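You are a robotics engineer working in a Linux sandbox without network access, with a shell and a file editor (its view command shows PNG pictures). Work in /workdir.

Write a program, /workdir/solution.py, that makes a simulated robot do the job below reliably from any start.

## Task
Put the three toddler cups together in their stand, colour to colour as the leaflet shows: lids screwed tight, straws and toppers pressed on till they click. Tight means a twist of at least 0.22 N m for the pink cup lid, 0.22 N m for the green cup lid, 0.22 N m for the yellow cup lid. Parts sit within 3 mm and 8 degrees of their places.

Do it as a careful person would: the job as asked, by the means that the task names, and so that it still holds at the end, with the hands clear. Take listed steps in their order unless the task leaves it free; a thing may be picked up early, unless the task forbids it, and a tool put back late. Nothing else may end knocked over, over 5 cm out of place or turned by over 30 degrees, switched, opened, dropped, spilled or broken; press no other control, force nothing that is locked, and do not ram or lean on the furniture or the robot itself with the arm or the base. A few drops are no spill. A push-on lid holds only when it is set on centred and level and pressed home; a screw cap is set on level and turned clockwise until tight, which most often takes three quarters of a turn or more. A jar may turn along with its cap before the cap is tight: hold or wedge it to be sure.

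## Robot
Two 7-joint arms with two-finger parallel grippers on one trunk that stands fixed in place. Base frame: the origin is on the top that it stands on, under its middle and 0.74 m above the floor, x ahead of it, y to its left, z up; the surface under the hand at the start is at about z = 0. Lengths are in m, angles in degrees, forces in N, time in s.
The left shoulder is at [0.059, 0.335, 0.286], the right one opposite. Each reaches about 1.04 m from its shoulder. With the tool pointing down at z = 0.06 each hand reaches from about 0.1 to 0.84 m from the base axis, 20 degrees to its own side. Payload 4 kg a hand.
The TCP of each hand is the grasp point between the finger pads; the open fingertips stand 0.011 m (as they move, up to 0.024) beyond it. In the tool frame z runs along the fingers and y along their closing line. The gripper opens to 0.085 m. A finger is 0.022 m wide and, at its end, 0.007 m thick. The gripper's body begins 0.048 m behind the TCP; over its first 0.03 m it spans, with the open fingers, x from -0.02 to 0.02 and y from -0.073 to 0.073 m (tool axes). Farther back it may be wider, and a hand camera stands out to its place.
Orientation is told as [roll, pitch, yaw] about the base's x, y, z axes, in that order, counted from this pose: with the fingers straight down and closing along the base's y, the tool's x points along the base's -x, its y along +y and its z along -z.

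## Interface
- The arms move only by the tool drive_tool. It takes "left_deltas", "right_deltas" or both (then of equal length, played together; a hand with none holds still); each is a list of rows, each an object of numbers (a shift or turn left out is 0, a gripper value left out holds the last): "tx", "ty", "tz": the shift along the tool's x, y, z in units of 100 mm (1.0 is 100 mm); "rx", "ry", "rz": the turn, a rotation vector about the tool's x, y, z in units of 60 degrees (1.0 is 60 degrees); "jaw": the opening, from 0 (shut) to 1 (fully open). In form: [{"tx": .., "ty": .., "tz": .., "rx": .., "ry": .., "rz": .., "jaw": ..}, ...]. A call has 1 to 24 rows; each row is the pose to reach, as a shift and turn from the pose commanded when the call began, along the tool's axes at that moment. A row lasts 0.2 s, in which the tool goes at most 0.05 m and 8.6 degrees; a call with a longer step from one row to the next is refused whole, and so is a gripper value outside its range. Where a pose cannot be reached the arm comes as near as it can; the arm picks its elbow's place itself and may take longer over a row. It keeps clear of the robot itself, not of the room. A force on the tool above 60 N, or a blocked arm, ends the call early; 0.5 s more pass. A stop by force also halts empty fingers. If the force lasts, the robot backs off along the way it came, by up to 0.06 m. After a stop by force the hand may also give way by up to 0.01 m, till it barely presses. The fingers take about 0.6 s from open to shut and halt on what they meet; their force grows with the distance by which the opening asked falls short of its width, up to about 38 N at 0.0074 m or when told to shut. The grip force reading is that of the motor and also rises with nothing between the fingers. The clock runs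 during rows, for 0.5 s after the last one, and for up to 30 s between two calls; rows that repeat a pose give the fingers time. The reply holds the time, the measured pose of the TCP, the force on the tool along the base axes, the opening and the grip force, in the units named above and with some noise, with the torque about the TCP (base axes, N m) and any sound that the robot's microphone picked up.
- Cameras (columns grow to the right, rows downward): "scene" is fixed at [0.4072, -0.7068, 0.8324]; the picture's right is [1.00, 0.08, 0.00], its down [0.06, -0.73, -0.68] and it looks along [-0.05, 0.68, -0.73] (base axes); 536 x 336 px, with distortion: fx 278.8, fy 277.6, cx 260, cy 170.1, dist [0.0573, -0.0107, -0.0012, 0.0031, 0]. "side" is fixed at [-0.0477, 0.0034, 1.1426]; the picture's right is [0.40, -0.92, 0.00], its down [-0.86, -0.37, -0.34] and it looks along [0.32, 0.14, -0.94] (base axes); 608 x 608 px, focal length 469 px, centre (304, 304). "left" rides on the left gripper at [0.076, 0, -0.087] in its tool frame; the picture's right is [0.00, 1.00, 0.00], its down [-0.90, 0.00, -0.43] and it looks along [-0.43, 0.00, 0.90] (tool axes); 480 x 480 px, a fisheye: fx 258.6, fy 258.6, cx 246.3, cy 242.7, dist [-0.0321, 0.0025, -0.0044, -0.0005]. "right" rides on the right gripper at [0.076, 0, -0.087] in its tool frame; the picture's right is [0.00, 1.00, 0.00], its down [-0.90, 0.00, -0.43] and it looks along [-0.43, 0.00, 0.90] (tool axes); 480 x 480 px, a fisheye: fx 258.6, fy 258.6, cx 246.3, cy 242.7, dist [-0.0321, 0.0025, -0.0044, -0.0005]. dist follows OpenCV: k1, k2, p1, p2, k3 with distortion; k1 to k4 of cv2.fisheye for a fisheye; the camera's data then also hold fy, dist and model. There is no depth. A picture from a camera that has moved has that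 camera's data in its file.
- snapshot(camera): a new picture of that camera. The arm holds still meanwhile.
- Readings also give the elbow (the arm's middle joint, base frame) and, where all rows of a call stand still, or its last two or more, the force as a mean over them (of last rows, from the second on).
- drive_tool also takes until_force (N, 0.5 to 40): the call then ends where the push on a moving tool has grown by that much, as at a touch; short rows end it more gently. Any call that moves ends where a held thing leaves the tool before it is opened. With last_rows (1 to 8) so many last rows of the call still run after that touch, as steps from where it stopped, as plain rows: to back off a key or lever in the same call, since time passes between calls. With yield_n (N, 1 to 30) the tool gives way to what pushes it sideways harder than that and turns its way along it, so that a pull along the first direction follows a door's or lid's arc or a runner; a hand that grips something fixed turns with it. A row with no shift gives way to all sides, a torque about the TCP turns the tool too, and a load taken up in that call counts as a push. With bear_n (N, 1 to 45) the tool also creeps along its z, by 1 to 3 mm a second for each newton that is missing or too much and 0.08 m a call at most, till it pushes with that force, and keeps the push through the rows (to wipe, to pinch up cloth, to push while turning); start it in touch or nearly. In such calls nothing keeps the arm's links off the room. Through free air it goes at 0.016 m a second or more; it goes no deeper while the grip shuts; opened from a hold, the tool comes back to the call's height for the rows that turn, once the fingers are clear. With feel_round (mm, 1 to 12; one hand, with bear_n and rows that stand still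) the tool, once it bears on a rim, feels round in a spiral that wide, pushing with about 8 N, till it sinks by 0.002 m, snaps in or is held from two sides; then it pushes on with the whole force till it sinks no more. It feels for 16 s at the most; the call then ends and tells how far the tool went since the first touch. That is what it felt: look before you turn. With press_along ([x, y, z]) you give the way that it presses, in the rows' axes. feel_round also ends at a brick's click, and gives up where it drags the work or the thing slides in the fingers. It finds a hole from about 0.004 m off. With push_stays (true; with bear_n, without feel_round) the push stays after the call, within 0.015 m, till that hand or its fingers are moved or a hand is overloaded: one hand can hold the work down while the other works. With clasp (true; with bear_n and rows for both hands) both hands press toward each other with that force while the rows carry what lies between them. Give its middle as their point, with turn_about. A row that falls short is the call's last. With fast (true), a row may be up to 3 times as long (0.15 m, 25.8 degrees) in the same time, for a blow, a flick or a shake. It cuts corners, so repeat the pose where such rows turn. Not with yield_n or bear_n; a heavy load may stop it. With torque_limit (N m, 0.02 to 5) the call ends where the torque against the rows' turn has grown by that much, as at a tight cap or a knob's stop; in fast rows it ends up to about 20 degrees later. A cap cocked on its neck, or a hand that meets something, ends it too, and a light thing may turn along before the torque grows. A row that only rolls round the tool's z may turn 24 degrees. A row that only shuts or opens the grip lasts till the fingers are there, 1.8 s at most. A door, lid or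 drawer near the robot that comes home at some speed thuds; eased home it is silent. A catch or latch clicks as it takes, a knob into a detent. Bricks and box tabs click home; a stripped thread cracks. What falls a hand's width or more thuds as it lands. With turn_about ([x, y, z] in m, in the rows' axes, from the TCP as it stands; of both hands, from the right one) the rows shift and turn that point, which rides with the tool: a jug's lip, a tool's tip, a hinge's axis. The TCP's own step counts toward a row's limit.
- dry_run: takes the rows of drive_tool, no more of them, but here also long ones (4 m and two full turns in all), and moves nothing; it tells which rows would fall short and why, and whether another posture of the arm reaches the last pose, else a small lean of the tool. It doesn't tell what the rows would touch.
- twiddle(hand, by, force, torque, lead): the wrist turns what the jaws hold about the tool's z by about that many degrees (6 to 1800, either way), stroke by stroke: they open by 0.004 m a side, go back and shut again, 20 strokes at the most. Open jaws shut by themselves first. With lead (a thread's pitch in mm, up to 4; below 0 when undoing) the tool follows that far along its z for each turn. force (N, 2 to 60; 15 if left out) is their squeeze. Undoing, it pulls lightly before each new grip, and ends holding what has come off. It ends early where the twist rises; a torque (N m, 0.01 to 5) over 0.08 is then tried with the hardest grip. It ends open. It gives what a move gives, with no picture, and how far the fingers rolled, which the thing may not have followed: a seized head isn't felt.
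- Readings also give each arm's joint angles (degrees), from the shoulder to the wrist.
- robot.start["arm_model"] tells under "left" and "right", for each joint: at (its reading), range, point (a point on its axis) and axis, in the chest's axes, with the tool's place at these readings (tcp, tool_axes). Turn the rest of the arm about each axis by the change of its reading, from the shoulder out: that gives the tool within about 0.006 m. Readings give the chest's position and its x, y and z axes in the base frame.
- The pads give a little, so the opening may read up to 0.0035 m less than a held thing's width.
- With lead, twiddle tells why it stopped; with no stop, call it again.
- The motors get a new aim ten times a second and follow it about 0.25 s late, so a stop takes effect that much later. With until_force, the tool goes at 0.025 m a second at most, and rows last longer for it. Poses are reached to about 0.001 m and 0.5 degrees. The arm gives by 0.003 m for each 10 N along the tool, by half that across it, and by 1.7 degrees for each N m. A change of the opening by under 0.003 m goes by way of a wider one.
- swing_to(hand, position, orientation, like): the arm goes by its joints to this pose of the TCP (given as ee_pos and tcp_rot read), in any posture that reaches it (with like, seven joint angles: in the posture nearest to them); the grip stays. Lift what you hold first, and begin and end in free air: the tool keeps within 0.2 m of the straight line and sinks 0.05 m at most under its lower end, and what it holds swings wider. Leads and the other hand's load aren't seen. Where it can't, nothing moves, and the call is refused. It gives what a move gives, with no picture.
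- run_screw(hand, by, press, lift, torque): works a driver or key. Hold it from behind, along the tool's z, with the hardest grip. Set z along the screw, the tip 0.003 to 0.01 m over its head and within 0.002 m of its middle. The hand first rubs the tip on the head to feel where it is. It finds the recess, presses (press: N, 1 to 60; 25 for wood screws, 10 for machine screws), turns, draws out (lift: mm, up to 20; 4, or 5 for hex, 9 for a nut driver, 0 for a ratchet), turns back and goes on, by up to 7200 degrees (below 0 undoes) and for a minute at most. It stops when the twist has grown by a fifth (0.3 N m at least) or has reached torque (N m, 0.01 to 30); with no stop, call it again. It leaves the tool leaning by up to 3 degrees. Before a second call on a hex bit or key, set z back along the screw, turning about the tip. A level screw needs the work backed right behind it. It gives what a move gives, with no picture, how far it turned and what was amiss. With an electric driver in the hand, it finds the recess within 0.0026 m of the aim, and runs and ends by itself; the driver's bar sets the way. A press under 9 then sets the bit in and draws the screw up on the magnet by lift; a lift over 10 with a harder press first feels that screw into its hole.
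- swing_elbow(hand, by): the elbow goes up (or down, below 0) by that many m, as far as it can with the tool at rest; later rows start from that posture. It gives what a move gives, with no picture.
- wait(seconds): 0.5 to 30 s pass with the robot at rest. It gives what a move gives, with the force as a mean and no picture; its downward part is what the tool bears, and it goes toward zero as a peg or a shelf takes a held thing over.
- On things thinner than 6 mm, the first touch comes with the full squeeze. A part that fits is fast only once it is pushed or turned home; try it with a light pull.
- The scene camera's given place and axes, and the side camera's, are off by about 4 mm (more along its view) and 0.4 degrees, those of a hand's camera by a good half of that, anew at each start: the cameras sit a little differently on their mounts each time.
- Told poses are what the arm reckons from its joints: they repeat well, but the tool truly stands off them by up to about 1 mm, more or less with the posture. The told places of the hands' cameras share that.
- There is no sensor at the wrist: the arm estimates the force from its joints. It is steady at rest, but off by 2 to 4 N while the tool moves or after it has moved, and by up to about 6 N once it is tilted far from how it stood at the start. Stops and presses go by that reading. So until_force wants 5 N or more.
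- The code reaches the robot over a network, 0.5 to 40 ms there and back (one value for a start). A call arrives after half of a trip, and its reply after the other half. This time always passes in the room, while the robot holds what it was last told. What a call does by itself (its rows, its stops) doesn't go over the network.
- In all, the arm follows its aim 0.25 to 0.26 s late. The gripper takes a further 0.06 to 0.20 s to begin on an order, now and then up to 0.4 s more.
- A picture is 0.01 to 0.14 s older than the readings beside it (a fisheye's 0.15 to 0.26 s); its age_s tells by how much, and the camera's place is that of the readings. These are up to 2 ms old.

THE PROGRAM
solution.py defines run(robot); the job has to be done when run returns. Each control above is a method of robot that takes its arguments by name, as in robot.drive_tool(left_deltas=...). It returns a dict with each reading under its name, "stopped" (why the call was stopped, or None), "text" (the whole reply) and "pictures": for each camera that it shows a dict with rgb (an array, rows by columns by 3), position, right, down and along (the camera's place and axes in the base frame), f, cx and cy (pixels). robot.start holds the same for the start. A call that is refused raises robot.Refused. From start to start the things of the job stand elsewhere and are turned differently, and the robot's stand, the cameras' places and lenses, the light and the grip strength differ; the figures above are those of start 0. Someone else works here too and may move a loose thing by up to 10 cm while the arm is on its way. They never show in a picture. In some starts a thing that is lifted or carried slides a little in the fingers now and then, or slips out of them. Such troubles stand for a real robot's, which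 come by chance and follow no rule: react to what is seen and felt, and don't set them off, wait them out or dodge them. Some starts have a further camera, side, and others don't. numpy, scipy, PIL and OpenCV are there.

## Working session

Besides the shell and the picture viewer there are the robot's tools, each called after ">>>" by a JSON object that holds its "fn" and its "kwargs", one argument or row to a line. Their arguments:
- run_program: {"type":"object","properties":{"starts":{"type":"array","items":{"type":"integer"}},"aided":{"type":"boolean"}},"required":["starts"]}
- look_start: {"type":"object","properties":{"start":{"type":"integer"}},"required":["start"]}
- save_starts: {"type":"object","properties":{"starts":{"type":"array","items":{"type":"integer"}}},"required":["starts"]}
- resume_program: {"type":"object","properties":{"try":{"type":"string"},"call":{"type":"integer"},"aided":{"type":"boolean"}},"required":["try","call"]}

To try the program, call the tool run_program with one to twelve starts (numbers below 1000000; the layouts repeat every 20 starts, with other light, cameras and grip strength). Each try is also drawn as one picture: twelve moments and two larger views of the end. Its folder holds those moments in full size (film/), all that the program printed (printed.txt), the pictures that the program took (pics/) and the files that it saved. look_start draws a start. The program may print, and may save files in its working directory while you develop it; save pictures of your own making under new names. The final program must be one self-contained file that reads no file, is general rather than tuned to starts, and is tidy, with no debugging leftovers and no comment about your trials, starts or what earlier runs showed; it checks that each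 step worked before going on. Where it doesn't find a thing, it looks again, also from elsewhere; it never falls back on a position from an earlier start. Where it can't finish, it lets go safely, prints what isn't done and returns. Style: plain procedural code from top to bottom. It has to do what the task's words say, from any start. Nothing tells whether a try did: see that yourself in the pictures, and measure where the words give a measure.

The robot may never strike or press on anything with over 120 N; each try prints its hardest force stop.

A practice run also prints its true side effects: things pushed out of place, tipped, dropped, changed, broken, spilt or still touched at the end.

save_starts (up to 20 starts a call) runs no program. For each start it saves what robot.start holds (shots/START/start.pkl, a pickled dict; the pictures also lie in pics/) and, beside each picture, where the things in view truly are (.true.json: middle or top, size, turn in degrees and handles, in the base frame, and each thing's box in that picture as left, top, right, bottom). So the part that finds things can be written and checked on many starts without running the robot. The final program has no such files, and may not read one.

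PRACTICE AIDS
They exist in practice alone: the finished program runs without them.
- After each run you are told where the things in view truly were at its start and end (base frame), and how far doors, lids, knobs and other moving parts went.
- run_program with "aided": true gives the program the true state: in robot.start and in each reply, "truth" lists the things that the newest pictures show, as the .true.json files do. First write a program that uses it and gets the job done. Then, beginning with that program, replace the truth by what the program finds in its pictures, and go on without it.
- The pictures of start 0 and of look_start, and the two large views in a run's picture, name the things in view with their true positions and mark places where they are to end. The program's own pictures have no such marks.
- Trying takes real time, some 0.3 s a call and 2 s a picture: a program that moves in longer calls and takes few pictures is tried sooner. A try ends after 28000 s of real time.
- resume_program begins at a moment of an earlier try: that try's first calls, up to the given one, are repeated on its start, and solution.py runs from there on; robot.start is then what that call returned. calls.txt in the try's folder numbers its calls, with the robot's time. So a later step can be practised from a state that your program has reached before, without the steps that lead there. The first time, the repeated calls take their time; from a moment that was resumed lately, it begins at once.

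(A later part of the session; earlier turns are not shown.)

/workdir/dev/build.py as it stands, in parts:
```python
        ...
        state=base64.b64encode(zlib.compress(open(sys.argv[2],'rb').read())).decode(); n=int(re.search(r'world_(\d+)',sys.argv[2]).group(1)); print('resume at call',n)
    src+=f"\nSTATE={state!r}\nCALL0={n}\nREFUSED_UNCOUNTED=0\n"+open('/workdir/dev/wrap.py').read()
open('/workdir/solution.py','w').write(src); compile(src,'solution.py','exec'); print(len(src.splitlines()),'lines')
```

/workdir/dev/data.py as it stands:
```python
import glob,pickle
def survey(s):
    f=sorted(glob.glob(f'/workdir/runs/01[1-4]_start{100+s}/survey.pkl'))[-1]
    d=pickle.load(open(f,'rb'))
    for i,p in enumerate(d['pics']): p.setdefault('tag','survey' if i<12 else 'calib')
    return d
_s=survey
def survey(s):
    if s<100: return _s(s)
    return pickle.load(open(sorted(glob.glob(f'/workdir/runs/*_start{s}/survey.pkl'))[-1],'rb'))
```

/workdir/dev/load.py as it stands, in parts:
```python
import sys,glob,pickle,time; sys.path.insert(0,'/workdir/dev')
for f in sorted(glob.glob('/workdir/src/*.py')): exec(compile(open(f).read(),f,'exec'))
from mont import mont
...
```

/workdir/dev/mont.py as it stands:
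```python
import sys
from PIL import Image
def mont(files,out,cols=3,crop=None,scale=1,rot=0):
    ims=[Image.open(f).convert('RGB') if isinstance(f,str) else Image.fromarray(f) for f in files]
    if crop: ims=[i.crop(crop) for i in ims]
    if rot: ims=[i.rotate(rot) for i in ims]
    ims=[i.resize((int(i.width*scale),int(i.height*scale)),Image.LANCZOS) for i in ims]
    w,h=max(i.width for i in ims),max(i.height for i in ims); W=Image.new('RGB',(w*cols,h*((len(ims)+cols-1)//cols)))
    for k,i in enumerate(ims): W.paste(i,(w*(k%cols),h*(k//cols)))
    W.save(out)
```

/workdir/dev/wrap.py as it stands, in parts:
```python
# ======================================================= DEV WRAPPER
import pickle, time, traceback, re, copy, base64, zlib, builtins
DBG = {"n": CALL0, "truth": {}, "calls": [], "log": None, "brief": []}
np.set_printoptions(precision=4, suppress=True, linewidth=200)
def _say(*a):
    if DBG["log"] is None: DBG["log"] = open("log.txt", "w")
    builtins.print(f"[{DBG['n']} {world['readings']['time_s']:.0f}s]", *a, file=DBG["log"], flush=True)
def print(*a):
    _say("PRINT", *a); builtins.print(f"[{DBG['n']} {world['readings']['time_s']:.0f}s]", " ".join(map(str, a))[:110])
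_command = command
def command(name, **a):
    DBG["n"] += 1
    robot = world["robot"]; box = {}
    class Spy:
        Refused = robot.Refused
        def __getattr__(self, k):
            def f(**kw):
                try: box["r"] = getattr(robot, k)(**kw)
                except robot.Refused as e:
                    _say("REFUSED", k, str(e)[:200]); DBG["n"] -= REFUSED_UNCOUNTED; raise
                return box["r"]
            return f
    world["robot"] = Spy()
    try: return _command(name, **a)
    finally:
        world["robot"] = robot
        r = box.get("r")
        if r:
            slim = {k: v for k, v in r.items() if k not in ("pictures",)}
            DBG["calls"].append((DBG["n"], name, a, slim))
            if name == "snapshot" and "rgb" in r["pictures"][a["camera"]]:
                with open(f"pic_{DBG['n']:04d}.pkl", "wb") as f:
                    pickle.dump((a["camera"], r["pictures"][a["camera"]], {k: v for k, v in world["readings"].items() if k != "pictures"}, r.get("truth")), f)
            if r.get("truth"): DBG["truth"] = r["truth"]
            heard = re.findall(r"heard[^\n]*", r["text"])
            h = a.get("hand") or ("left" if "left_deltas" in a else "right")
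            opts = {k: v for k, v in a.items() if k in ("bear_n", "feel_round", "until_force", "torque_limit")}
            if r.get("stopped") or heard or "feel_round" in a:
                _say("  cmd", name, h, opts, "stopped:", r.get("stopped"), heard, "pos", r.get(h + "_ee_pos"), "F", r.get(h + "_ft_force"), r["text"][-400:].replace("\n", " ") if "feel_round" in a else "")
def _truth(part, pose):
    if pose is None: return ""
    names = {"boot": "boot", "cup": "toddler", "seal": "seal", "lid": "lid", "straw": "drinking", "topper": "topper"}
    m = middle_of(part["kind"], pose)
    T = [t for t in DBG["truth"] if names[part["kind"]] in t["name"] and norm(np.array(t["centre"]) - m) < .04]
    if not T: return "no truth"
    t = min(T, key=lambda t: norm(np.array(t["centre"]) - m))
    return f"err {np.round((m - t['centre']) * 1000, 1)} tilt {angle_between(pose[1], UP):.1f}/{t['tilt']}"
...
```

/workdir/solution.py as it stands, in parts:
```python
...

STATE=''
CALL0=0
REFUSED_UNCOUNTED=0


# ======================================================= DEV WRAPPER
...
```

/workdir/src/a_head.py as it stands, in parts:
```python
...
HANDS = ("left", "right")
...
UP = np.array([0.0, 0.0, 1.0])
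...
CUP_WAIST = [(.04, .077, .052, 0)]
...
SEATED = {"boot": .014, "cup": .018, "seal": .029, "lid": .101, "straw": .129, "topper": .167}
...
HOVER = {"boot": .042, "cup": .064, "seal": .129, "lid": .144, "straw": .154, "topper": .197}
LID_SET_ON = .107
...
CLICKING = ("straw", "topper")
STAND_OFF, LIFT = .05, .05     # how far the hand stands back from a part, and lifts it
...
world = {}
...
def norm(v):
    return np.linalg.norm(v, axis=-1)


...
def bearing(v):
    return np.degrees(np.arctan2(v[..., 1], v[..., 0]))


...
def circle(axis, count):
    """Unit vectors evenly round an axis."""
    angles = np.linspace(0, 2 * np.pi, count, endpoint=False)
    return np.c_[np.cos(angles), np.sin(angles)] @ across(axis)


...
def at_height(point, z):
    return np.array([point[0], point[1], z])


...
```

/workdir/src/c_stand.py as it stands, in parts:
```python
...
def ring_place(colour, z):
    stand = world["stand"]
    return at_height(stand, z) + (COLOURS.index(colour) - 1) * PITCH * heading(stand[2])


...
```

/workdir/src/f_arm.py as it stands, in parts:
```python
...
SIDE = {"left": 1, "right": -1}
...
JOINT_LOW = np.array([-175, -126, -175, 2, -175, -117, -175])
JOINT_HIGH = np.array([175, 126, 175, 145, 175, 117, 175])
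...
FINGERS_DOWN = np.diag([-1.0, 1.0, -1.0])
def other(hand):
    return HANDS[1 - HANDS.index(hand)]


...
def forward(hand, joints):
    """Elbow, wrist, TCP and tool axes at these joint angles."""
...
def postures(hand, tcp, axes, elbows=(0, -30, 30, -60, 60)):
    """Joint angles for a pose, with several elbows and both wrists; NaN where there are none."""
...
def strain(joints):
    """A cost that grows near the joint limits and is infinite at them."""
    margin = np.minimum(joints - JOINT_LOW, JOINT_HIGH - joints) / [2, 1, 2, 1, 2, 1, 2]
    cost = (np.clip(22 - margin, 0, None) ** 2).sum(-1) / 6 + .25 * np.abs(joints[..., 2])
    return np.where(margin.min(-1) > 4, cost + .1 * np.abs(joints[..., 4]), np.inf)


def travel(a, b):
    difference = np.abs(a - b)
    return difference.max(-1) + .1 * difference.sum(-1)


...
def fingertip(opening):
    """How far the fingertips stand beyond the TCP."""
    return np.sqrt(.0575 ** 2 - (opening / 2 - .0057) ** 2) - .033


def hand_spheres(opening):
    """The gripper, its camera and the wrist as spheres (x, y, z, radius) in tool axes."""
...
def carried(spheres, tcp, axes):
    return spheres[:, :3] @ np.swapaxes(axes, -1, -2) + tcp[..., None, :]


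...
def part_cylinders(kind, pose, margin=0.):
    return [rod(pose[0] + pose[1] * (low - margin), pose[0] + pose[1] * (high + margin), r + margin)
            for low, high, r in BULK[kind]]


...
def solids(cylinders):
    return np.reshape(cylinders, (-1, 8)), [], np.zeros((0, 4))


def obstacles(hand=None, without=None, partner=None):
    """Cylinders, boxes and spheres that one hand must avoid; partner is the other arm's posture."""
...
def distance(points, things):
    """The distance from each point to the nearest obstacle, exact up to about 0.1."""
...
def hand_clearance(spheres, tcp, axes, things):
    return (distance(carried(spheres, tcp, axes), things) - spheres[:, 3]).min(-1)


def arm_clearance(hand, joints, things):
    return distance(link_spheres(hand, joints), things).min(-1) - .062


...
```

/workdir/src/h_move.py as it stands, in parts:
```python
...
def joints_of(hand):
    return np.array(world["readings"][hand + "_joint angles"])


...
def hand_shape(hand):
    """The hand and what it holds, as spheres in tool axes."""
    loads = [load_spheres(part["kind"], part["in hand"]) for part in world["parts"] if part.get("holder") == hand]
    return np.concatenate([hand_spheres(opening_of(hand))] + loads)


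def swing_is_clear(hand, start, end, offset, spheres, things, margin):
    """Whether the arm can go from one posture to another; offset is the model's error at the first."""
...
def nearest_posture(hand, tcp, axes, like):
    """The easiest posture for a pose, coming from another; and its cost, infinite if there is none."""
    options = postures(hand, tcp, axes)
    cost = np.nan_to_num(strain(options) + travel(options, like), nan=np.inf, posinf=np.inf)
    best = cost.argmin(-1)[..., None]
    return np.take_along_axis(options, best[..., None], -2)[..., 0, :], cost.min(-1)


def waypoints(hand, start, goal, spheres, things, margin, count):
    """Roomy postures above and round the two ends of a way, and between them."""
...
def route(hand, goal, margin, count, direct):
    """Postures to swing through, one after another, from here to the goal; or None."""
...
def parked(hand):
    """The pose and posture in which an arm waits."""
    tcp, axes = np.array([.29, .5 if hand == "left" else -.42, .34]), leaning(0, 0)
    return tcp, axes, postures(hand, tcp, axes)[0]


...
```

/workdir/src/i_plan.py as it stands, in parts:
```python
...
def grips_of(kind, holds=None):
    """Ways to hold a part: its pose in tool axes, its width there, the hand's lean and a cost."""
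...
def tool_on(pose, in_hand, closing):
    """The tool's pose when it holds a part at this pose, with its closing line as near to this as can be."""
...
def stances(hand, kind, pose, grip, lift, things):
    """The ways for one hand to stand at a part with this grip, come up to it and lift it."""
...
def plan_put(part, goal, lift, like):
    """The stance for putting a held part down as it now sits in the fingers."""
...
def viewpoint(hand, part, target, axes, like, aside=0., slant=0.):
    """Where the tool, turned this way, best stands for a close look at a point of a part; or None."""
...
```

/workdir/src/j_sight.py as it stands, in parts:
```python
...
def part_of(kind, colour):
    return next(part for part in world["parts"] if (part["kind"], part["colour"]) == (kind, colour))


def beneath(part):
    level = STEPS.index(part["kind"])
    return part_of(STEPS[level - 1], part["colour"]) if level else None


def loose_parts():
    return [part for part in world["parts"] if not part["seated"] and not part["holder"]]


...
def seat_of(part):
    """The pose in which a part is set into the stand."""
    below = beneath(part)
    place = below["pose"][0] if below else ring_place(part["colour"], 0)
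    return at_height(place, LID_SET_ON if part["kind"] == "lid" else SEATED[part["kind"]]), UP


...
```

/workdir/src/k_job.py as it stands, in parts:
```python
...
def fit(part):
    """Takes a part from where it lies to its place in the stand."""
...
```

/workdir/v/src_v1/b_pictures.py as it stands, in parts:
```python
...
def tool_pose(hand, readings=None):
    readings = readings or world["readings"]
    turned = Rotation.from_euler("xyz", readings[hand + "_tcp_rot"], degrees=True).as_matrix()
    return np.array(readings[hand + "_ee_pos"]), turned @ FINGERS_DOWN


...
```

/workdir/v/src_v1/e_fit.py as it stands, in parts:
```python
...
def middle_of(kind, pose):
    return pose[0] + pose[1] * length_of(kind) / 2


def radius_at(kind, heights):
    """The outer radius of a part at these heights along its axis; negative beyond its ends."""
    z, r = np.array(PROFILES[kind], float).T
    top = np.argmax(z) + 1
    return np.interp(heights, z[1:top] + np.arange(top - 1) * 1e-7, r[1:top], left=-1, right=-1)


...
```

```bash
cd /workdir && cat > dev/fake.py <<'EOF'
"""kinematic fake: python3 dev/fake.py layout..."""
import sys,os,pickle,time,glob,builtins
src="\n\n\n".join(open(f).read().strip("\n") for f in sorted(glob.glob('/workdir/src/*.py')))+"\n"
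PATCH='''
import pickle
class Fake:
    class Refused(Exception): pass
    def __init__(s,W):
        s.W=W; s.t=0; s.j={h:parked(h)[2] for h in HANDS}; s.w={h:.085 for h in HANDS}; s.held={h:None for h in HANDS}; s.tq={h:0. for h in HANDS}
        s.true={(p["kind"],p["colour"]):p["pose"] for p in W["parts"]}; s.start=s.reply(); s.worst=(1,None); s.sw=0
    def reply(s,stopped=None,text=""):
        r={"time_s":s.t,"stopped":stopped,"text":text}
        for h in HANDS:
            tcp,ax=forward(h,s.j[h])[2:]
            r.update({h+"_ee_pos":tcp,h+"_tcp_rot":Rotation.from_matrix(ax@FINGERS_DOWN).as_euler("xyz",degrees=True),h+"_joint angles":s.j[h],h+"_width":s.w[h],h+"_grip_force":0,h+"_ft_force":[0,0,0],h+"_torque":[0,0,s.tq[h]]})
        return r
    def wait(s,seconds): s.t+=seconds; return s.reply()
    def snapshot(s,camera): return {**s.reply(),"pictures":{camera:{}}}
    def swing_to(s,hand,position,orientation,like):
        dt=np.abs(s.j[hand]-like).max()/19+.6; s.t+=dt; s.sw+=dt; s.j[hand]=np.array(like); s.follow(hand); return s.reply()
    def follow(s,h):
        if s.held[h]:
            k,(f,a)=s.held[h]; tcp,ax=forward(h,s.j[h])[2:]; s.true[k]=(tcp+ax@f,ax@a)
    def setpose(s,h,tcp,ax):
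        q=postures(h,tcp,ax,elbows=s.j[h][2]*SIDE[h]+np.array([0,-3,3,-8,8,-20,20]))
        c=np.nan_to_num(travel(q,s.j[h])+np.where(np.minimum(q-JOINT_LOW,JOINT_HIGH-q).min(-1)<0,1e3,0),nan=1e4); k=c.argmin()
        if c[k]>60: _say("!!! IK JUMP",h,c[k],s.j[h].round(),q[k].round())
        if c[k]<1e3: s.j[h]=q[k]
        s.follow(h)
    def drive_tool(s,**a):
        h="left" if "left_deltas" in a else "right"; rows=a[h+"_deltas"]; tcp,ax=forward(h,s.j[h])[2:]; prev=np.zeros(6); text=""
        assert 1<=len(rows)<=24
        s.t+=.5
        for r in rows:
            d=np.array([r.get(k,0) for k in ("tx","ty","tz","rx","ry","rz")])*[.1,.1,.1,60,60,60]; e=d-prev; prev=d
            if norm(e[:3])>.05 or norm(e[3:])>(24 if norm(e[:5])<1e-9 else 8.6): raise s.Refused("long row")
            s.t+=max(.2,norm(e[:3])/.025 if "until_force" in a else 0)
            s.setpose(h,tcp+ax@d[:3],ax@Rotation.from_rotvec(d[3:],degrees=True).as_matrix())
            if s.held[h] and s.held[other(h)] and d[5]: s.tq[h]+=.12*e[5]; s.tq[other(h)]-=.12*e[5]
            if "bear_n" in a and s.held[h] and d[5]:
                t,x=forward(h,s.j[h])[2:]; s.setpose(h,t-UP*.006*d[5]/620,x)
            if s.held[h] and "until_force" in a:
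                (k,c),f=s.held[h][0],s.true[s.held[h][0]][0]; z=LID_SET_ON if k=="lid" else SEATED[k]
                if norm((f-ring_place(c,0))[:2])<.01 and f[2]<=z and (ax@e[:3])[2]<0:
                    t,x=forward(h,s.j[h])[2:]; s.setpose(h,t+UP*(z-f[2]),x); return s.reply("changed by as much as was asked","heard: snap"*(k in CLICKING))
            if "jaw" in r:
                s.t+=.8; w=r["jaw"]*.085; t,x=forward(h,s.j[h])[2:]
                if w>s.w[h]: s.held[h]=None; s.tq={h:0. for h in HANDS}
                elif w==0:
                    for key,(f,axis) in s.true.items():
                        P=t+np.array([(u,0,fingertip(.03 if key[0] in ("seal","straw","topper") else .055)-v) for u in np.linspace(-.011,.011,12) for v in np.linspace(0.0005,.02,12)])@x.T-f
                        hh=P@axis; rr=norm(P-hh[:,None]*axis); R=radius_at(key[0],hh); ww=2*np.sqrt(np.where(R>rr,R*R-rr*rr,0)).max()
                        if ww>w: w=ww; s.held[h]=(key,((f-t)@x,axis@x))
                s.w[h]=w
        return s.reply()
def look(hand): command("wait",seconds=.5); command("snapshot",camera=hand); return {}
def refresh(v,p): return []
def measure(p,v): p["pose"]=world["fake"].true[p["kind"],p["colour"]]; return 1
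def measure_in_hand(p,v): return 1
def measure_stand(v): return True
def measure_stack(p,v): return True
def measure_seat(p,v): return True
def lid_offset(l,v): return (.101 if l["turned"] else .107),0
def take_stock(v):
    for p in loose_parts(): p["pose"]=world["fake"].true[p["kind"],p["colour"]]
def get_bearings(start):
    W=world["fake"].W
    world.update({k:W[k] for k in ("stand","corner","trays","leaflet")})
    for p,q in zip(world["parts"],W["parts"]): p["pose"]=q["pose"]
'''
for s in map(int,sys.argv[1:]):
    os.makedirs(f'/workdir/v/fake{s}',exist_ok=True); os.chdir(f'/workdir/v/fake{s}')
    for f in glob.glob('*'): os.remove(f)
    G={}; exec(compile(src+PATCH+"\nSTATE=''\nCALL0=0\nREFUSED_UNCOUNTED=0\n"+open('/workdir/dev/wrap.py').read(),'sol','exec'),G)
    W=pickle.load(open(f'/workdir/v/world{s}.pkl','rb'))
    G['world'].update(W)
    for p in W['parts']:
        if p['pose'][1][2]<-.9: p['pose']=G['resting'](p['kind'],G['middle_of'](p['kind'],p['pose']),0)
    G['world'].clear(); R=G['Fake'](W); G['world']['fake']=R; t0=time.time()
    print('--- layout',s,flush=True); G['_dump']=lambda tag: pickle.dump({k:v for k,v in G['world'].items() if k not in('robot','fake')},open(f"world_{G['DBG']['n']:04d}_{tag}.pkl",'wb'))
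    G['run'](R); print(f'    sim {R.t:.0f}s swing {R.sw:.0f}s calls {G["DBG"]["n"]} cpu {time.time()-t0:.0f}s',flush=True)
EOF
export OMP_NUM_THREADS=1 OPENBLAS_NUM_THREADS=1; (timeout 500 python3 dev/fake.py 0 > v/o1.txt 2>&1 &  timeout 500 python3 dev/fake.py 2 > v/o2.txt 2>&1; wait); cat v/o1.txt v/o2.txt
```

```text
--- layout 0
[696 989s] All three cups are together.
    sim 989s swing 386s calls 696 cpu 74s
--- layout 2
```

```bash
cd /workdir && tail -30 v/fake2/log.txt | cut -c1-200
```

```text
[261 343s] === FIT green seal try 3 (array([ 0.139 , -0.1461,  0.0136]), array([-0.5607, -0.8062,  0.1889]))
[261 343s] --- SURVEY
[300 380s] stock cpu 0 [  0.3116  -0.0864 262.    ] gseal:0.00t79 plid:0.00t0 glid:0.00t0 ylid:0.00t0 pstraw:0.00t0 gstraw:0.00t0 ystraw:0.00t0 ptopper:0.00t0 gtopper:0.00t0 ytopper:0.00t0
[300 380s] plan right cost 242 lean -60 w 0.014 open 0.032/0.032 cpu 2.3
[301 381s] route right 0.02 None cpu 8.1
[301 381s] route right 0.012 None cpu 11.5
[301 381s] route right 0.008 3 cpu 12.0
[306 391s] measure 1 score 1.00 [ 0.139  -0.1461  0.0136] no truth
[306 391s] plan right cost 216 lean -60 w 0.014 open 0.032/0.032 cpu 2.1
[309 392s] measure 2 score 1.00 [ 0.139  -0.1461  0.0136] no truth
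[309 392s] plan right cost 216 lean -60 w 0.014 open 0.032/0.032 cpu 2.0
[313 398s] gripped right 0.013999657332476169 0 F [0, 0, 0]
[314 401s] route right 0.02 None cpu 17.9
[314 401s] route right 0.012 None cpu 24.9
[314 401s] route right 0.008 None cpu 36.6
[314 401s] route right 0.006 None cpu 36.4
[314 401s] PRINT green seal: there is no clear way for the arm
[314 401s] --- SET ASIDE green seal
[314 401s] route right 0.02 None cpu 11.9
[314 401s] route right 0.012 None cpu 21.3
[314 401s] route right 0.008 None cpu 37.7
[314 401s] route right 0.006 None cpu 35.0
[314 401s] PRINT green seal: there is no clear way for the arm
[314 401s] --- SET ASIDE green seal
[314 401s] route right 0.02 None cpu 14.6
[314 401s] route right 0.012 None cpu 25.5
[314 401s] route right 0.008 None cpu 38.5
[314 401s] route right 0.006 None cpu 37.7
[314 401s] PRINT green seal: there is no clear way for the arm
[314 401s] --- SET ASIDE green seal
```

```bash
cd /workdir && ls v/fake2 | tail -5; cat > dev/x1.py <<'EOF'
exec(open('dev/load.py').read())
f=sorted(glob.glob('v/fake2/world_*put.pkl'))[-1]; print(f)
world.update(pickle.load(open(f,'rb')))
h='right'; print(joints_of(h).round(), tool_pose(h), world['stand'], world['corner'])
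things=obstacles(h); sp=hand_shape(h); tcp,ax=tool_pose(h)
d=distance(carried(sp,tcp,ax),things)-sp[:,3]; k=d.argmin(); print(d[k],sp[k],carried(sp,tcp,ax)[k]); print('arm',arm_clearance(h,joints_of(h),things))
print([ (p['kind'],p['colour'],middle_of(p['kind'],p['pose']).round(3)) for p in world['parts'] if p['pose'] and norm(p['pose'][0]-tcp)<.25])
for dz in (.03,.07,.12,.2):
    q,c=nearest_posture(h,tcp+dz*UP,ax,joints_of(h)); print(dz,q.round(),c,hand_clearance(sp,tcp+dz*UP,ax,things),arm_clearance(h,q,things), swing_is_clear(h,joints_of(h),q,np.zeros(3),sp,things,.008) if np.isfinite(c) else '')
EOF
python3 dev/x1.py
```

```text
world_0191_fit.pkl
world_0243_put.pkl
world_0259_fit.pkl
world_0261_fit.pkl
world_0314_put.pkl
v/fake2/world_0314_put.pkl
[ 143.   50.    0.  137.   33.   53. -100.] (array([ 0.0947, -0.1868,  0.0826]), array([[ 0.1571,  0.5039,  0.8494],
       [ 0.9842, -0.1512, -0.0923],
       [ 0.0819,  0.8504, -0.5197]])) [  0.3116  -0.0864 262.    ] [ 0.599 -0.609]
0.01683018245468187 [ 0.079  0.    -0.098  0.026] [ 0.0239 -0.1     0.14  ]
arm 0.06142771395865955
[('boot', 'green', array([ 0.312, -0.086,  0.031])), ('boot', 'yellow', array([ 0.298, -0.185,  0.031])), ('cup', 'green', array([ 0.312, -0.086,  0.065])), ('cup', 'yellow', array([ 0.298, -0.185,  0.065])), ('seal', 'yellow', array([ 0.298, -0.185,  0.078])), ('straw', 'green', array([ 0.181, -0.353,  0.03 ]))]
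0.03 [143.  44.   0. 137.  31.  58. -96.] 50.49798748815979 0.01683018245446567 0.05824878794596747 True
0.07 [143.  36.   0. 137.  29.  65. -92.] 59.539540782257895 0.016830182454199673 0.05663081645862332 True
0.12 [143.  27.   0. 135.  27.  75. -86.] 64.52134040586145 0.01683018245390398 0.058844166627377806 True
0.2 [143.  13.   0. 130.  26.  91. -78.] 66.0171827958775 0.016830182453514888 0.06849151760031419 False
```

```bash
cd /workdir && cat >> dev/x1.py <<'EOF'
part=world['current']; seat=seat_of(part); lift=HOVER['seal']-seat[0][2]
st=plan_put(part,seat,lift,joints_of(h)); print(st)
t,a=tool_on(seat,part['in hand'],st['closing']); print(t,a)
spot=viewpoint(h,beneath(part),at_height(seat[0],.113),a,st['joints']); print(spot)
goal=spot[2] if spot else nearest_posture(h,t+lift*UP,a,st['joints'])[0]
start=joints_of(h)
W=waypoints(h,start,goal,sp,things,.008,90); print(len(W))
a1=[swing_is_clear(h,start,w,np.zeros(3),sp,things,.008) for w in W]; a2=[swing_is_clear(h,w,goal,np.zeros(3),sp,things,.008) for w in W]
print(np.array(a1).astype(int)); print(np.array(a2).astype(int))
share=np.linspace(0,1,12)[:,None]; J=start+share*(goal-start); T,A=forward(h,J)[2:]
print(np.c_[J.round(),T,hand_clearance(sp,T,A,things),arm_clearance(h,J,things)])
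EOF
python3 dev/x1.py | tail -32
```

```text
       [ 0.0819,  0.8504, -0.5197]])) [  0.3116  -0.0864 262.    ] [ 0.599 -0.609]
0.01683018245468187 [ 0.079  0.    -0.098  0.026] [ 0.0239 -0.1     0.14  ]
arm 0.06142771395865955
[('boot', 'green', array([ 0.312, -0.086,  0.031])), ('boot', 'yellow', array([ 0.298, -0.185,  0.031])), ('cup', 'green', array([ 0.312, -0.086,  0.065])), ('cup', 'yellow', array([ 0.298, -0.185,  0.065])), ('seal', 'yellow', array([ 0.298, -0.185,  0.078])), ('straw', 'green', array([ 0.181, -0.353,  0.03 ]))]
0.03 [143.  44.   0. 137.  31.  58. -96.] 50.49798748815979 0.01683018245446567 0.05824878794596747 True
0.07 [143.  36.   0. 137.  29.  65. -92.] 59.539540782257895 0.016830182454199673 0.05663081645862332 True
0.12 [143.  27.   0. 135.  27.  75. -86.] 64.52134040586145 0.01683018245390398 0.058844166627377806 True
0.2 [143.  13.   0. 130.  26.  91. -78.] 66.0171827958775 0.016830182453514888 0.06849151760031419 False
{'closing': array([0.7071, 0.7071, 0.    ]), 'joints': array([ 63.7207,  50.574 , -30.    , 106.7345,  54.7785,  93.7595,   7.7469]), 'opening': np.float64(0.031999657332476165), 'cost': np.float64(88.71685862910905)}
[ 0.3008 -0.0757  0.1395] [[-0.3536  0.7071  0.6124]
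 [ 0.3536  0.7071 -0.6124]
 [-0.866   0.     -0.5   ]]
(array([ 0.3308, -0.1056,  0.2456]), array([[-0.3536,  0.7071,  0.6124],
       [ 0.3536,  0.7071, -0.6124],
       [-0.866 ,  0.    , -0.5   ]]), array([ 58.2341,  34.9557, -30.    , 108.6968,  53.0184,  97.4574,  21.7404]))
150
[0 0 0 0 0 0 0 0 1 0 0 0 0 1 0 0 1 0 0 1 0 0 0 0 0 0 0 0 0 1 1 0 0 0 0 0 0 0 0 1 0 0 1 0 0 0 0 0 0 0 0 1 0 0 1 1 1 0 0 1 0 0 0 0 1 0 0 0 0 0 0 0 0 0 0 0 0 0 0 1 0 0 1 0
 0 1 0 0 1 0 1 1 1 0 1 1 1 1 0 0 1 0 1 1 1 1 1 1 1 1 1 1 1 1 1 1 1 1 1 1 0 0 0 0 0 0 0 0 0 0 0 0 0 0 0 0 0 0 0 0 0 0 0 0 0 0 0 0 0 0]
[1 0 0 1 1 0 1 1 0 1 0 1 1 0 1 0 0 0 1 0 1 0 1 0 1 1 1 0 1 0 0 0 1 1 1 1 1 1 1 0 0 0 0 0 1 1 1 0 0 1 1 0 1 1 0 0 0 0 1 0 0 0 0 1 0 0 0 1 0 0 1 0 0 1 0 1 0 1 0 0 1 0 0 1
 1 0 0 1 0 1 0 0 0 0 0 0 0 0 0 0 0 0 0 0 0 0 0 0 0 0 0 0 0 0 0 0 0 0 0 0 1 1 1 1 1 1 1 1 1 1 1 1 1 1 1 1 1 1 1 1 0 1 1 1 1 1 1 1 1 1]
[[ 143.       50.        0.      137.       33.       53.     -100.        0.0947   -0.1868    0.0826    0.0168    0.0614]
 [ 135.       49.       -3.      134.       35.       57.      -89.        0.098    -0.1717    0.0864   -0.0026    0.0606]
 [ 128.       47.       -5.      132.       37.       61.      -78.        0.1049   -0.1552    0.092    -0.029     0.0323]
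 [ 120.       46.       -8.      129.       39.       65.      -67.        0.1157   -0.1382    0.0996   -0.0554   -0.0087]
 [ 112.       45.      -11.      127.       40.       69.      -56.        0.1309   -0.1217    0.1095   -0.0743   -0.0456]
 [ 104.       43.      -14.      124.       42.       73.      -45.        0.1504   -0.1066    0.1218   -0.0787   -0.0723]
 [  97.       42.      -16.      121.       44.       77.      -34.        0.1741   -0.0942    0.1365   -0.1037   -0.0989]
 [  89.       40.      -19.      119.       46.       81.      -22.        0.2015   -0.0855    0.1536   -0.0842   -0.11  ]
 [  81.       39.      -22.      116.       48.       85.      -11.        0.232    -0.0816    0.1732   -0.0519   -0.0746]
 [  74.       38.      -25.      114.       49.       89.       -0.        0.2645   -0.0832    0.1952   -0.0196   -0.0398]
 [  66.       36.      -27.      111.       51.       93.       11.        0.2979   -0.0911    0.2194   -0.0077   -0.003 ]
 [  58.       35.      -30.      109.       53.       97.       22.        0.3308   -0.1056    0.2456    0.0235    0.0342]]
```

```bash
cd /workdir && sed -i 's/^JOINT_LOW = .*/JOINT_LOW = np.array([-125, -126, -175, 2, -175, -117, -175])   # the first keeps the wrist before the trunk/; s/^JOINT_HIGH = .*/JOINT_HIGH = np.array([125, 126, 175, 145, 175, 117, 175])/' src/f_arm.py && cat > dev/fakeall.sh <<'EOF'
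#!/bin/bash
cd /workdir; export OMP_NUM_THREADS=1 OPENBLAS_NUM_THREADS=1
echo "$@" | tr ' ' '\n' | xargs -P2 -I{} sh -c 'timeout ${T:-240} python3 dev/fake.py {} > v/fake{}.txt 2>&1'
for s in "$@"; do cat v/fake$s.txt; grep -h "RELAY\|!!!\|route.*None" v/fake$s/log.txt | cut -c1-150 | head -8; done
EOF
chmod +x dev/fakeall.sh; dev/fakeall.sh 1 2 3 4 5 6
```

```text
--- layout 1
[697 988s] All three cups are together.
    sim 988s swing 371s calls 697 cpu 70s
[159 204s] --- RELAY pink seal
--- layout 2
[700 984s] All three cups are together.
    sim 984s swing 385s calls 700 cpu 106s
[400 574s] route left 0.02 None cpu 2.4
[400 574s] route left 0.012 None cpu 7.3
[426 609s] route left 0.02 None cpu 0.8
[492 710s] route left 0.02 None cpu 1.3
[517 746s] route left 0.02 None cpu 1.5
[517 746s] route left 0.012 None cpu 0.7
--- layout 3
[535 761s] pink straw: there is no clear way for the arm
[756 1039s] All three cups are together.
    sim 1039s swing 400s calls 756 cpu 106s
[210 292s] --- RELAY yellow seal
[535 761s] route left 0.02 None cpu 0.6
[535 761s] route left 0.012 None cpu 2.2
[535 761s] route left 0.008 None cpu 4.4
[535 761s] route left 0.006 None cpu 5.2
--- layout 4
[686 976s] All three cups are together.
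    sim 976s swing 377s calls 686 cpu 89s
[391 553s] route right 0.02 None cpu 2.5
[391 553s] route right 0.012 None cpu 6.1
[416 587s] route right 0.02 None cpu 2.7
--- layout 5
[391 563s] green lid: the cup can't be held while its lid is turned
[519 733s] green lid: the cup can't be held while its lid is turned
[559 775s] green lid: the cup can't be held while its lid is turned
[597 813s] green lid: the cup can't be held while its lid is turned
[635 853s] green lid: the cup can't be held while its lid is turned
[673 889s] green lid: the cup can't be held while its lid is turned
[828 1062s] Not done: green lid, green straw, green topper
    sim 1062s swing 516s calls 828 cpu 129s
[163 218s] --- RELAY pink seal
[329 481s] route right 0.02 None cpu 0.7
--- layout 6
[399 567s] route right 0.02 None cpu 5.6
[544 775s] --- RELAY green straw
```

```bash
cd /workdir && (nohup sh -c 'for s in 7 8 9 10 11 12 13 14 15 16 17 18 19; do OMP_NUM_THREADS=1 OPENBLAS_NUM_THREADS=1 timeout 300 python3 dev/fake.py $s > v/fake$s.txt 2>&1; done' >/dev/null 2>&1 &) ; grep -A8 "FIT pink straw" v/fake3/log.txt | cut -c1-170 | head -40; tail -32 v/fake6/log.txt | cut -c1-150; grep -B3 -A6 "^\[400 " v/fake2/log.txt | cut -c1-170
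```

```text
[530 754s] === FIT pink straw try 1 (array([ 0.1198, -0.4191,  0.0258]), array([0., 0., 1.]))
[530 754s] plan left cost 111 lean 15 w 0.008 open 0.026/0.026 cpu 1.7
[531 756s] route left 0.02 2 cpu 0.2
[535 761s] measure 1 score 1.00 [ 0.1198 -0.4191  0.0258] no truth
[535 761s] plan left cost 106 lean 15 w 0.008 open 0.026/0.026 cpu 1.5
[535 761s] route left 0.02 None cpu 0.6
[535 761s] route left 0.012 None cpu 2.2
[535 761s] route left 0.008 None cpu 4.4
[535 761s] route left 0.006 None cpu 5.2
--
[639 894s] === FIT pink straw try 2 (array([ 0.1198, -0.4191,  0.0258]), array([0., 0., 1.]))
[639 894s] plan right cost 124 lean -45 w 0.008 open 0.026/0.026 cpu 2.2
[639 894s] route right 0.02 2 cpu 0.2
[643 900s] measure 1 score 1.00 [ 0.1198 -0.4191  0.0258] no truth
[643 900s] plan right cost 100 lean -45 w 0.008 open 0.026/0.026 cpu 1.4
[646 902s] measure 2 score 1.00 [ 0.1198 -0.4191  0.0258] no truth
[646 902s] plan right cost 100 lean -45 w 0.008 open 0.026/0.026 cpu 1.2
[650 908s] gripped right 0.007998858182912892 0 F [0, 0, 0]
[654 916s] in hand score 1.00 w 0.0080  [0. 0. 0.] 0.0 no truth
[544 775s] plan NONE cpu 2.6
[544 775s] plan right cost 164 lean -60 w 0.008 open 0.026/0.026 cpu 2.4
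[544 775s] plan NONE cpu 3.0
[544 775s] plan left cost 168 lean -60 w 0.008 open 0.026/0.026 cpu 2.8
[544 775s] plan NONE cpu 2.9
[544 775s] plan left cost 224 lean -75 w 0.008 open 0.026/0.026 cpu 2.7
[544 775s] plan NONE cpu 3.0
[544 775s] plan NONE cpu 3.2
[544 775s] plan right cost 183 lean 60 w 0.008 open 0.026/0.026 cpu 2.0
[544 775s] plan NONE cpu 2.7
[544 775s] plan right cost 169 lean 75 w 0.008 open 0.026/0.026 cpu 1.6
[544 775s] plan NONE cpu 2.8
[544 775s] plan right cost 180 lean 75 w 0.008 open 0.026/0.026 cpu 2.0
[544 775s] plan NONE cpu 2.7
[544 775s] plan right cost 172 lean 75 w 0.008 open 0.026/0.026 cpu 2.1
[544 775s] plan NONE cpu 2.8
[544 775s] plan right cost 167 lean -60 w 0.008 open 0.026/0.026 cpu 2.5
[544 775s] plan NONE cpu 2.8
[544 775s] plan left cost 179 lean -60 w 0.008 open 0.026/0.026 cpu 2.2
[544 775s] plan NONE cpu 2.4
[544 775s] plan left cost 228 lean -75 w 0.008 open 0.026/0.026 cpu 2.0
[544 775s] plan NONE cpu 2.4
[544 775s] plan NONE cpu 2.2
[544 775s] plan right cost 177 lean 60 w 0.008 open 0.026/0.026 cpu 1.1
[544 775s] plan NONE cpu 1.8
[544 775s] plan right cost 170 lean 75 w 0.008 open 0.026/0.026 cpu 1.0
[544 775s] plan NONE cpu 1.8
[544 775s] plan NONE cpu 2.6
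[544 775s] plan NONE cpu 2.3
[544 775s] plan right cost 169 lean 60 w 0.008 open 0.026/0.026 cpu 1.7
[544 775s] plan NONE cpu 1.9
[544 775s] plan right cost 202 lean 75 w 0.008 open 0.026/0.026 cpu 1.9
[394 564s] roll right 124 {'bear_n': 7} z 0.12736767067314275 T 0.0 0.0 F [0, 0, 0] j [  -7   52  -87  120   57   70 -103]
[399 572s] stand True [  0.3116  -0.0864 262.    ]
[399 572s] stack green lid True score 0.00 [ 0.3116 -0.0864  0.101 ] off ring [-0. -0.] no truth
[400 574s] route left 0.02 None cpu 2.4
[400 574s] route left 0.012 None cpu 7.3
[400 574s] route left 0.008 4 cpu 12.3
[407 587s] gripped left 0.051999958949009654 0 F [0, 0, 0]
[410 592s] stand True [  0.3116  -0.0864 262.    ]
[410 592s] stack green lid True score 0.00 [ 0.3116 -0.0864  0.101 ] off ring [-0. -0.] no truth
[410 592s] lid offset 0.1010 tilt 0.0 no truth
[414 598s] gripped right 0.057765387560372174 0 F [0, 0, 0]
[415 599s] roll right 2 {} z 0.1285676706731428 T 0.24 -0.24 F [0, 0, 0] j [ 21  23 -30 119  17  42 -34]
```

```bash
cd /workdir && grep "FIT green straw" v/fake6/log.txt; cat > dev/x2.py <<'EOF'
exec(open('dev/load.py').read())
f=sorted(glob.glob('v/fake6/world_*fit.pkl'))[-1]; print(f)
world.update(pickle.load(open(f,'rb')))
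part=world['current']; print(part['pose'],world['corner'],world['stand'],world['trays'])
print([ (p['kind'],p['colour'],middle_of(p['kind'],p['pose']).round(3)) for p in world['parts'] if p['pose'] and norm(p['pose'][0]-part['pose'][0])<.2])
for g in grips_of('straw'):
    body = solids(part_cylinders('straw', g["in hand"]))
    ok=hand_clearance(hand_spheres(g["width"] + .009), np.zeros(3), np.eye(3), body)
    r=[stances(h,'straw',part['pose'],g,.05,obstacles(h,part,parked(other(h))[2])) for h in HANDS]
    if any(r): print(g['lean'],g['in hand'],round(ok,4),[x and x['cost'].min().round() for x in r])
EOF
python3 dev/x2.py; ls shots | head -30
```

```text
[544 775s] === FIT green straw try 1 (array([ 0.0824, -0.2449,  0.0058]), array([-0.9719,  0.0063, -0.2354]))
v/fake6/world_0544_fit.pkl
(array([ 0.1075, -0.2451,  0.0119]), array([-0.9719,  0.0063, -0.2354])) [ 0.651 -0.461] [  0.346   0.1   270.   ] [array([ 0.361, -0.266,  0.   ]), array([0.357, 0.469, 0.   ])]
[('straw', 'green', array([ 0.082, -0.245,  0.006]))]
0
1
10
11
12
13
14
15
16
17
18
19
2
3
4
5
6
7
8
9
```

```bash
cd /workdir && ls shots/6 shots/6/pics; python3 - <<'EOF'
import json
T=json.load(open('/workdir/shots/6/pics/000_scene.true.json'))
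T=T if isinstance(T,list) else T.get('things',T)
for t in T: print(t['name'],t.get('centre'),t.get('tilt'))
EOF
```

```text
shots/6:
pics
start.pkl

shots/6/pics:
000_left.json
000_left.png
000_left.true.json
000_right.json
000_right.png
000_right.true.json
000_scene.json
000_scene.png
000_scene.true.json
000_side.json
000_side.png
000_side.true.json
bamboo cup stand [0.338, 0.1, 0.013] 0
pink cup boot [0.342, 0.457, 0.021] 0
pink toddler cup [0.39, 0.303, 0.048] 0
straw seal [0.462, -0.202, 0.019] 76
green cup boot [0.228, 0.458, 0.021] 0
green toddler cup [0.587, 0.483, 0.048] 0
straw seal [0.149, -0.14, 0.015] 76
yellow cup boot [0.358, 0.553, 0.021] 0
yellow toddler cup [0.436, 0.403, 0.052] 0
straw seal [0.28, -0.132, 0.017] 79
pink cup lid [0.263, -0.361, 0.023] 0
pink drinking straw [0.557, -0.179, 0.026] 0
rabbit topper [0.342, 0.376, 0.032] 0
green cup lid [0.525, -0.429, 0.019] 0
green drinking straw [0.09, -0.244, 0.026] 0
frog topper [0.289, 0.293, 0.022] 0
```

>>> {"fn": "look_start", "kwargs": {
  "start": 6
}}

```text
time_s: 0.0
left_ee_pos: [0.4077, 0.632, 0.2898]
left_tcp_rot: [0.0, 0.1, 0.1]
left_ft_force: [0.0, 0.0, 0.0]
left_torque: [0.0, 0.0, 0.0]
left_width: 0.0851
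left_grip_force: 0.1
left_joint angles: [-40.3, 21.8, 1.2, 82.4, -0.4, 75.9, -138.5]
left_elbow: [0.175, 0.4351, 0.6768]
right_ee_pos: [0.3736, 0.0402, 0.2689]
right_tcp_rot: [0.0, 0.1, 0.1]
right_ft_force: [0.0, 0.0, 0.0]
right_torque: [0.0, 0.0, 0.0]
right_width: 0.0851
right_grip_force: 0.0
right_joint angles: [49.7, 25.8, 0.3, 80.2, -0.2, 74.1, 130.6]
right_elbow: [0.182, -0.194, 0.6651]
chest position: [0.0, -0.0001, 0.2859]
chest axes: [[1.0, 0.0004, 0.0], [-0.0004, 1.0, 0.0], [0.0, 0.0, 1.0]]
pictures: runs/017_start6/pics/000_scene.png, runs/017_start6/pics/000_right.png, runs/017_start6/pics/000_left.png, runs/017_start6/pics/000_side.png
```

View /workdir/runs/017_start6/pics/000_scene.png

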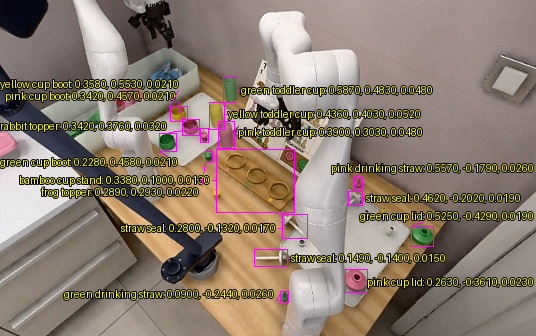

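```bash
cd /workdir && cat dev/w4.py; cat v/fake{7,8,9,10,11}.txt
```

```text
exec(open('dev/load.py').read())
names=list(range(20))+sorted(glob.glob('runs/016_start*'))
for name in names[int(sys.argv[1])::2]:
    V,T=survey_of(name); find_parts(V,[p for p in world['parts'] if p['kind']!='seal']); things=obstacles()
    out=[]
    for p in world['parts']:
        if p['kind']=='seal': continue
        if p['pose'] is None: out.append(p['colour']+p['kind']+':MISSING'); continue
        m=middle_of(p['kind'],p['pose']); e=min([norm((m-t['centre'])[:2])*1000 for t in T if kind_of(t['name'])==(p['kind'],p['colour'])],default=-1)
        if e>2.5 or p['pose'][1][2]<.99 or p['score']<.6: out.append(f"{p['colour'][0]}{p['kind']}:{p['score']:.2f}/{e:.0f}t{angle_between(p['pose'][1],UP):.0f}")
    T=[t for t in T if 'seal' in t['name']]; R=[]
    for k,g in enumerate(tube_guesses(V)+[(at_height(top, TRAY_FLOOR), UP) for top, _ in pegs()]):
        pose,s=seal_fit(g,best_views(V,middle_of('seal',g),things,3)); m=middle_of('seal',pose)
        s6=match('seal',None,pose,best_views(V,m,things,6),np.zeros((1,6)),m)[0] if s>.2 else 0
        if s>.2: s7=search('seal',None,pose,best_views(V,m,things,6),freedoms(np.eye(3)*.001,[UP,across(pose[1])[0]]),3,100)[1]
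        d=[norm((m-t['centre'])[:2]) for t in T]
        if s>.2: R.append((s,s6,s7,min(d),int(np.argmin(d)),m,pose))
    best=[max([r for r in R if r[4]==i and r[3]<.006],key=lambda r:r[0],default=(0,0,0)) for i in range(len(T))]
    F=[r for r in R if r[3]>.05 and r[5][1]>world['corner'][1]]; fl=[max([r[i] for r in F],default=0) for i in range(3)]
    print(str(name)[-7:],' '.join(out),'| true',np.round([min(b[i] for b in best) for i in range(3)],2),'false',np.round(fl,2),len(T),f"edge {min(t['centre'][1] for t in T)-world['corner'][1]:.3f}",flush=True)
--- layout 7
[689 943s] All three cups are together.
    sim 943s swing 345s calls 689 cpu 62s
--- layout 8
cat: v/fake9.txt: No such file or directory
cat: v/fake10.txt: No such file or directory
cat: v/fake11.txt: No such file or directory
```

```bash
cd /workdir && cat > dev/x3.py <<'EOF'
exec(open('dev/load.py').read())
for s in range(20):
    W=pickle.load(open(f'v/world{s}.pkl','rb')); print(s,W['stand'].round(3),W['corner'],W['leaflet'])
f=sorted(glob.glob('v/fake5/world_*screw.pkl'))[-1]; print(f)
world.update(pickle.load(open(f,'rb')))
lid=world['current']; cup=part_of('cup',lid['colour'])
for g in grips_of('cup',CUP_WAIST):
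    if g['cost']>2 or not 15<=g['lean']<=90: continue
    for h in HANDS:
        r=stances(h,'cup',cup['pose'],g,0,obstacles(h,cup,parked(other(h))[2]))
        if r: 
            k=np.argsort(r['cost'])[:3]; t,a=tool_on(cup['pose'],g['in hand'],r['closing'][k])
            print(h,g['lean'],g['in hand'][1].round(2),r['cost'][k].round(),bearing(-a[:,:,2]).round(),t[0])
EOF
python3 dev/x3.py
```

```text
0 [  0.357   0.144 283.   ] [ 0.655 -0.463] [0.454 0.097]
1 [ 0.261  0.137 33.   ] [ 0.643 -0.459] [0.446 0.101]
2 [  0.312  -0.086 262.   ] [ 0.599 -0.609] [ 0.396 -0.049]
3 [  0.246  -0.086 247.   ] [ 0.603 -0.611] [ 0.4   -0.051]
4 [ 0.316  0.13  75.   ] [ 0.655 -0.459] [0.45  0.101]
5 [  0.278  -0.047 269.   ] [ 0.605 -0.609] [ 0.398 -0.049]
6 [  0.346   0.1   270.   ] [ 0.651 -0.461] [0.45  0.099]
7 [  0.346   0.048 265.   ] [ 0.649 -0.509] [0.448 0.051]
8 [  0.316   0.154 273.   ] [ 0.599 -0.411] [0.398 0.149]
9 [  0.314   0.148 267.   ] [ 0.593 -0.411] [0.398 0.149]
10 [  0.339   0.092 250.   ] [ 0.649 -0.463] [0.448 0.097]
11 [  0.335   0.045 279.   ] [ 0.647 -0.463] [0.448 0.097]
12 [  0.28   -0.052 268.   ] [ 0.603 -0.611] [ 0.4   -0.051]
13 [  0.322  -0.088 273.   ] [ 0.603 -0.611] [ 0.398 -0.051]
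14 [  0.278   0.149 269.   ] [ 0.601 -0.407] [0.396 0.153]
15 [  0.294  -0.053 266.   ] [ 0.603 -0.609] [ 0.404 -0.049]
16 [  0.324   0.102 277.   ] [ 0.657 -0.459] [0.45  0.101]
17 [  0.386   0.12  267.   ] [ 0.649 -0.465] [0.446 0.095]
18 [  0.332   0.108 267.   ] [ 0.643 -0.457] [0.448 0.103]
19 [  0.282  -0.082 273.   ] [ 0.601 -0.611] [ 0.4   -0.051]
v/fake5/world_0673_screw.pkl
```

```bash
cd /workdir && cat > dev/x3.py <<'EOF'
exec(open('dev/load.py').read())
f=sorted(glob.glob('v/fake5/world_*screw.pkl'))[-1]; print(f)
world.update(pickle.load(open(f,'rb')))
lid=world['current']; cup=part_of('cup',lid['colour']); print(lid['colour'],cup['pose'])
for g in grips_of('cup',CUP_WAIST):
    if g['cost']>2 or not 15<=g['lean']<=90: continue
    tcp,axes=tool_on(cup['pose'],g['in hand'],circle(UP,48))
    print('lean',g['in hand'][1].round(2),g['cost'],'tcp z',tcp[0,2].round(3))
    if not 45<=g['lean']<=75: continue
    for h in HANDS:
        things=obstacles(h,cup,parked(other(h))[2]); az=bearing(-axes[:,:,2])
        q=postures(h,tcp,axes); st=strain(q); q2=postures(h,tcp-STAND_OFF*axes[:,:,2],axes); st2=strain(q2)
        c=hand_clearance(hand_spheres(.061),tcp,axes,things); ac=np.where(np.isfinite(st),arm_clearance(h,q,things),-1)
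        c2=hand_clearance(hand_spheres(.061),tcp-STAND_OFF*axes[:,:,2],axes,things)
        for i in np.argsort(az):
            if c[i]>-.002 and np.isfinite(st[i]).any(): print('   ',h,f'az {az[i]:.0f} hand {c[i]:.4f} {c2[i]:.4f} strain {st[i].min():.0f} {np.maximum(st,st2)[i].min():.0f} arm {ac[i].max():.3f}',q[i][st[i].argmin()].round())
EOF
python3 dev/x3.py | head -120
```

```text
v/fake5/world_0673_screw.pkl
green (array([ 0.278 , -0.0468,  0.018 ]), array([0., 0., 1.]))
lean [-1.  0. -0.] 0 tcp z 0.069
lean [-0.97  0.   -0.26] 0 tcp z 0.074
lean [-0.87  0.   -0.5 ] 0 tcp z 0.078
    left az -165 hand 0.0056 0.0052 strain 15 15 arm -0.021 [ 77.  59. -30. 105.  73.  90.  11.]
    left az -158 hand 0.0001 0.0185 strain 13 14 arm 0.002 [95. 57.  0. 98. 53. 74. 23.]
lean [-0.71  0.   -0.71] 0 tcp z 0.08
    left az -165 hand 0.0044 0.0054 strain 9 13 arm -0.002 [ 90.  45.   0. 109.  55.  56.  30.]
    left az -158 hand -0.0006 0.0115 strain 8 10 arm 0.028 [ 89.  47.   0. 103.  49.  61.  32.]
    left az -23 hand -0.0008 -0.0114 strain 3 25 arm 0.001 [ 47.  63.   0.  62. -17.  97. -20.]
    left az 22 hand -0.0008 -0.0114 strain 4 4 arm 0.001 [ 34.  51.   0.  92. -39.  71. -32.]
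    right az -23 hand -0.0008 -0.0114 strain 3 3 arm 0.001 [ 25.  48.   0. 102. -34.  69. -24.]
    right az 22 hand -0.0008 -0.0114 strain 1 2 arm 0.001 [ 41.  56.   0.  80. -13.  88. -13.]
lean [-0.5   0.   -0.87] 0 tcp z 0.082
lean [-0.26  0.   -0.97] 0 tcp z 0.081
lean [ 0.26  0.   -0.97] 0 tcp z 0.081
lean [ 0.5   0.   -0.87] 0 tcp z 0.082
lean [ 0.71  0.   -0.71] 0 tcp z 0.08
    left az -165 hand 0.0044 0.0054 strain 16 19 arm -0.002 [  90.   45.    0.  109. -125.  -56.   30.]
    left az -158 hand -0.0006 0.0115 strain 16 20 arm 0.028 [  89.   47.    0.  103. -131.  -61.   32.]
    left az -23 hand 0.0005 0.0085 strain 15 32 arm 0.001 [ 35.  66. -30.  62.   3.  95. 144.]
    left az -15 hand 0.0022 -0.0001 strain 11 15 arm -0.008 [ 31.  64. -30.  66.  -0.  90. 140.]
    left az 15 hand 0.0022 -0.0001 strain 9 9 arm -0.008 [ 19.  57. -30.  86. -13.  68. 130.]
    left az 23 hand -0.0006 0.0085 strain 9 9 arm 0.001 [ 16.  55. -30.  92. -17.  62. 129.]
    right az -23 hand 0.0005 0.0085 strain 10 10 arm 0.001 [  5.  52. -30. 102. -14.  61. 136.]
    right az -15 hand 0.0022 -0.0001 strain 10 10 arm -0.008 [  9.  53. -30.  97. -10.  66. 137.]
    right az 15 hand 0.0022 -0.0001 strain 17 17 arm -0.008 [ 22.  58. -30.  83.   3.  83. 146.]
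    right az 23 hand -0.0006 0.0085 strain 18 22 arm 0.001 [ 13.  70. -60.  80.  26.  93. 128.]
lean [ 0.87  0.   -0.5 ] 0 tcp z 0.078
    left az -165 hand 0.0056 0.0052 strain 18 19 arm -0.021 [  77.   59.  -30.  105. -107.  -90.   11.]
    left az -158 hand 0.0001 0.0185 strain 19 19 arm 0.002 [  76.   61.  -30.   98. -112.  -93.   12.]
lean [ 0.97  0.   -0.26] 0 tcp z 0.074
    left az -165 hand 0.0065 0.0057 strain 27 37 arm -0.015 [ 100.   66.    0.   99. -118.  -82.   14.]
    left az -158 hand 0.0032 0.0227 strain 25 32 arm -0.004 [  98.   67.    0.   92. -124.  -86.   18.]
lean [ 1.  0. -0.] 0 tcp z 0.069
```

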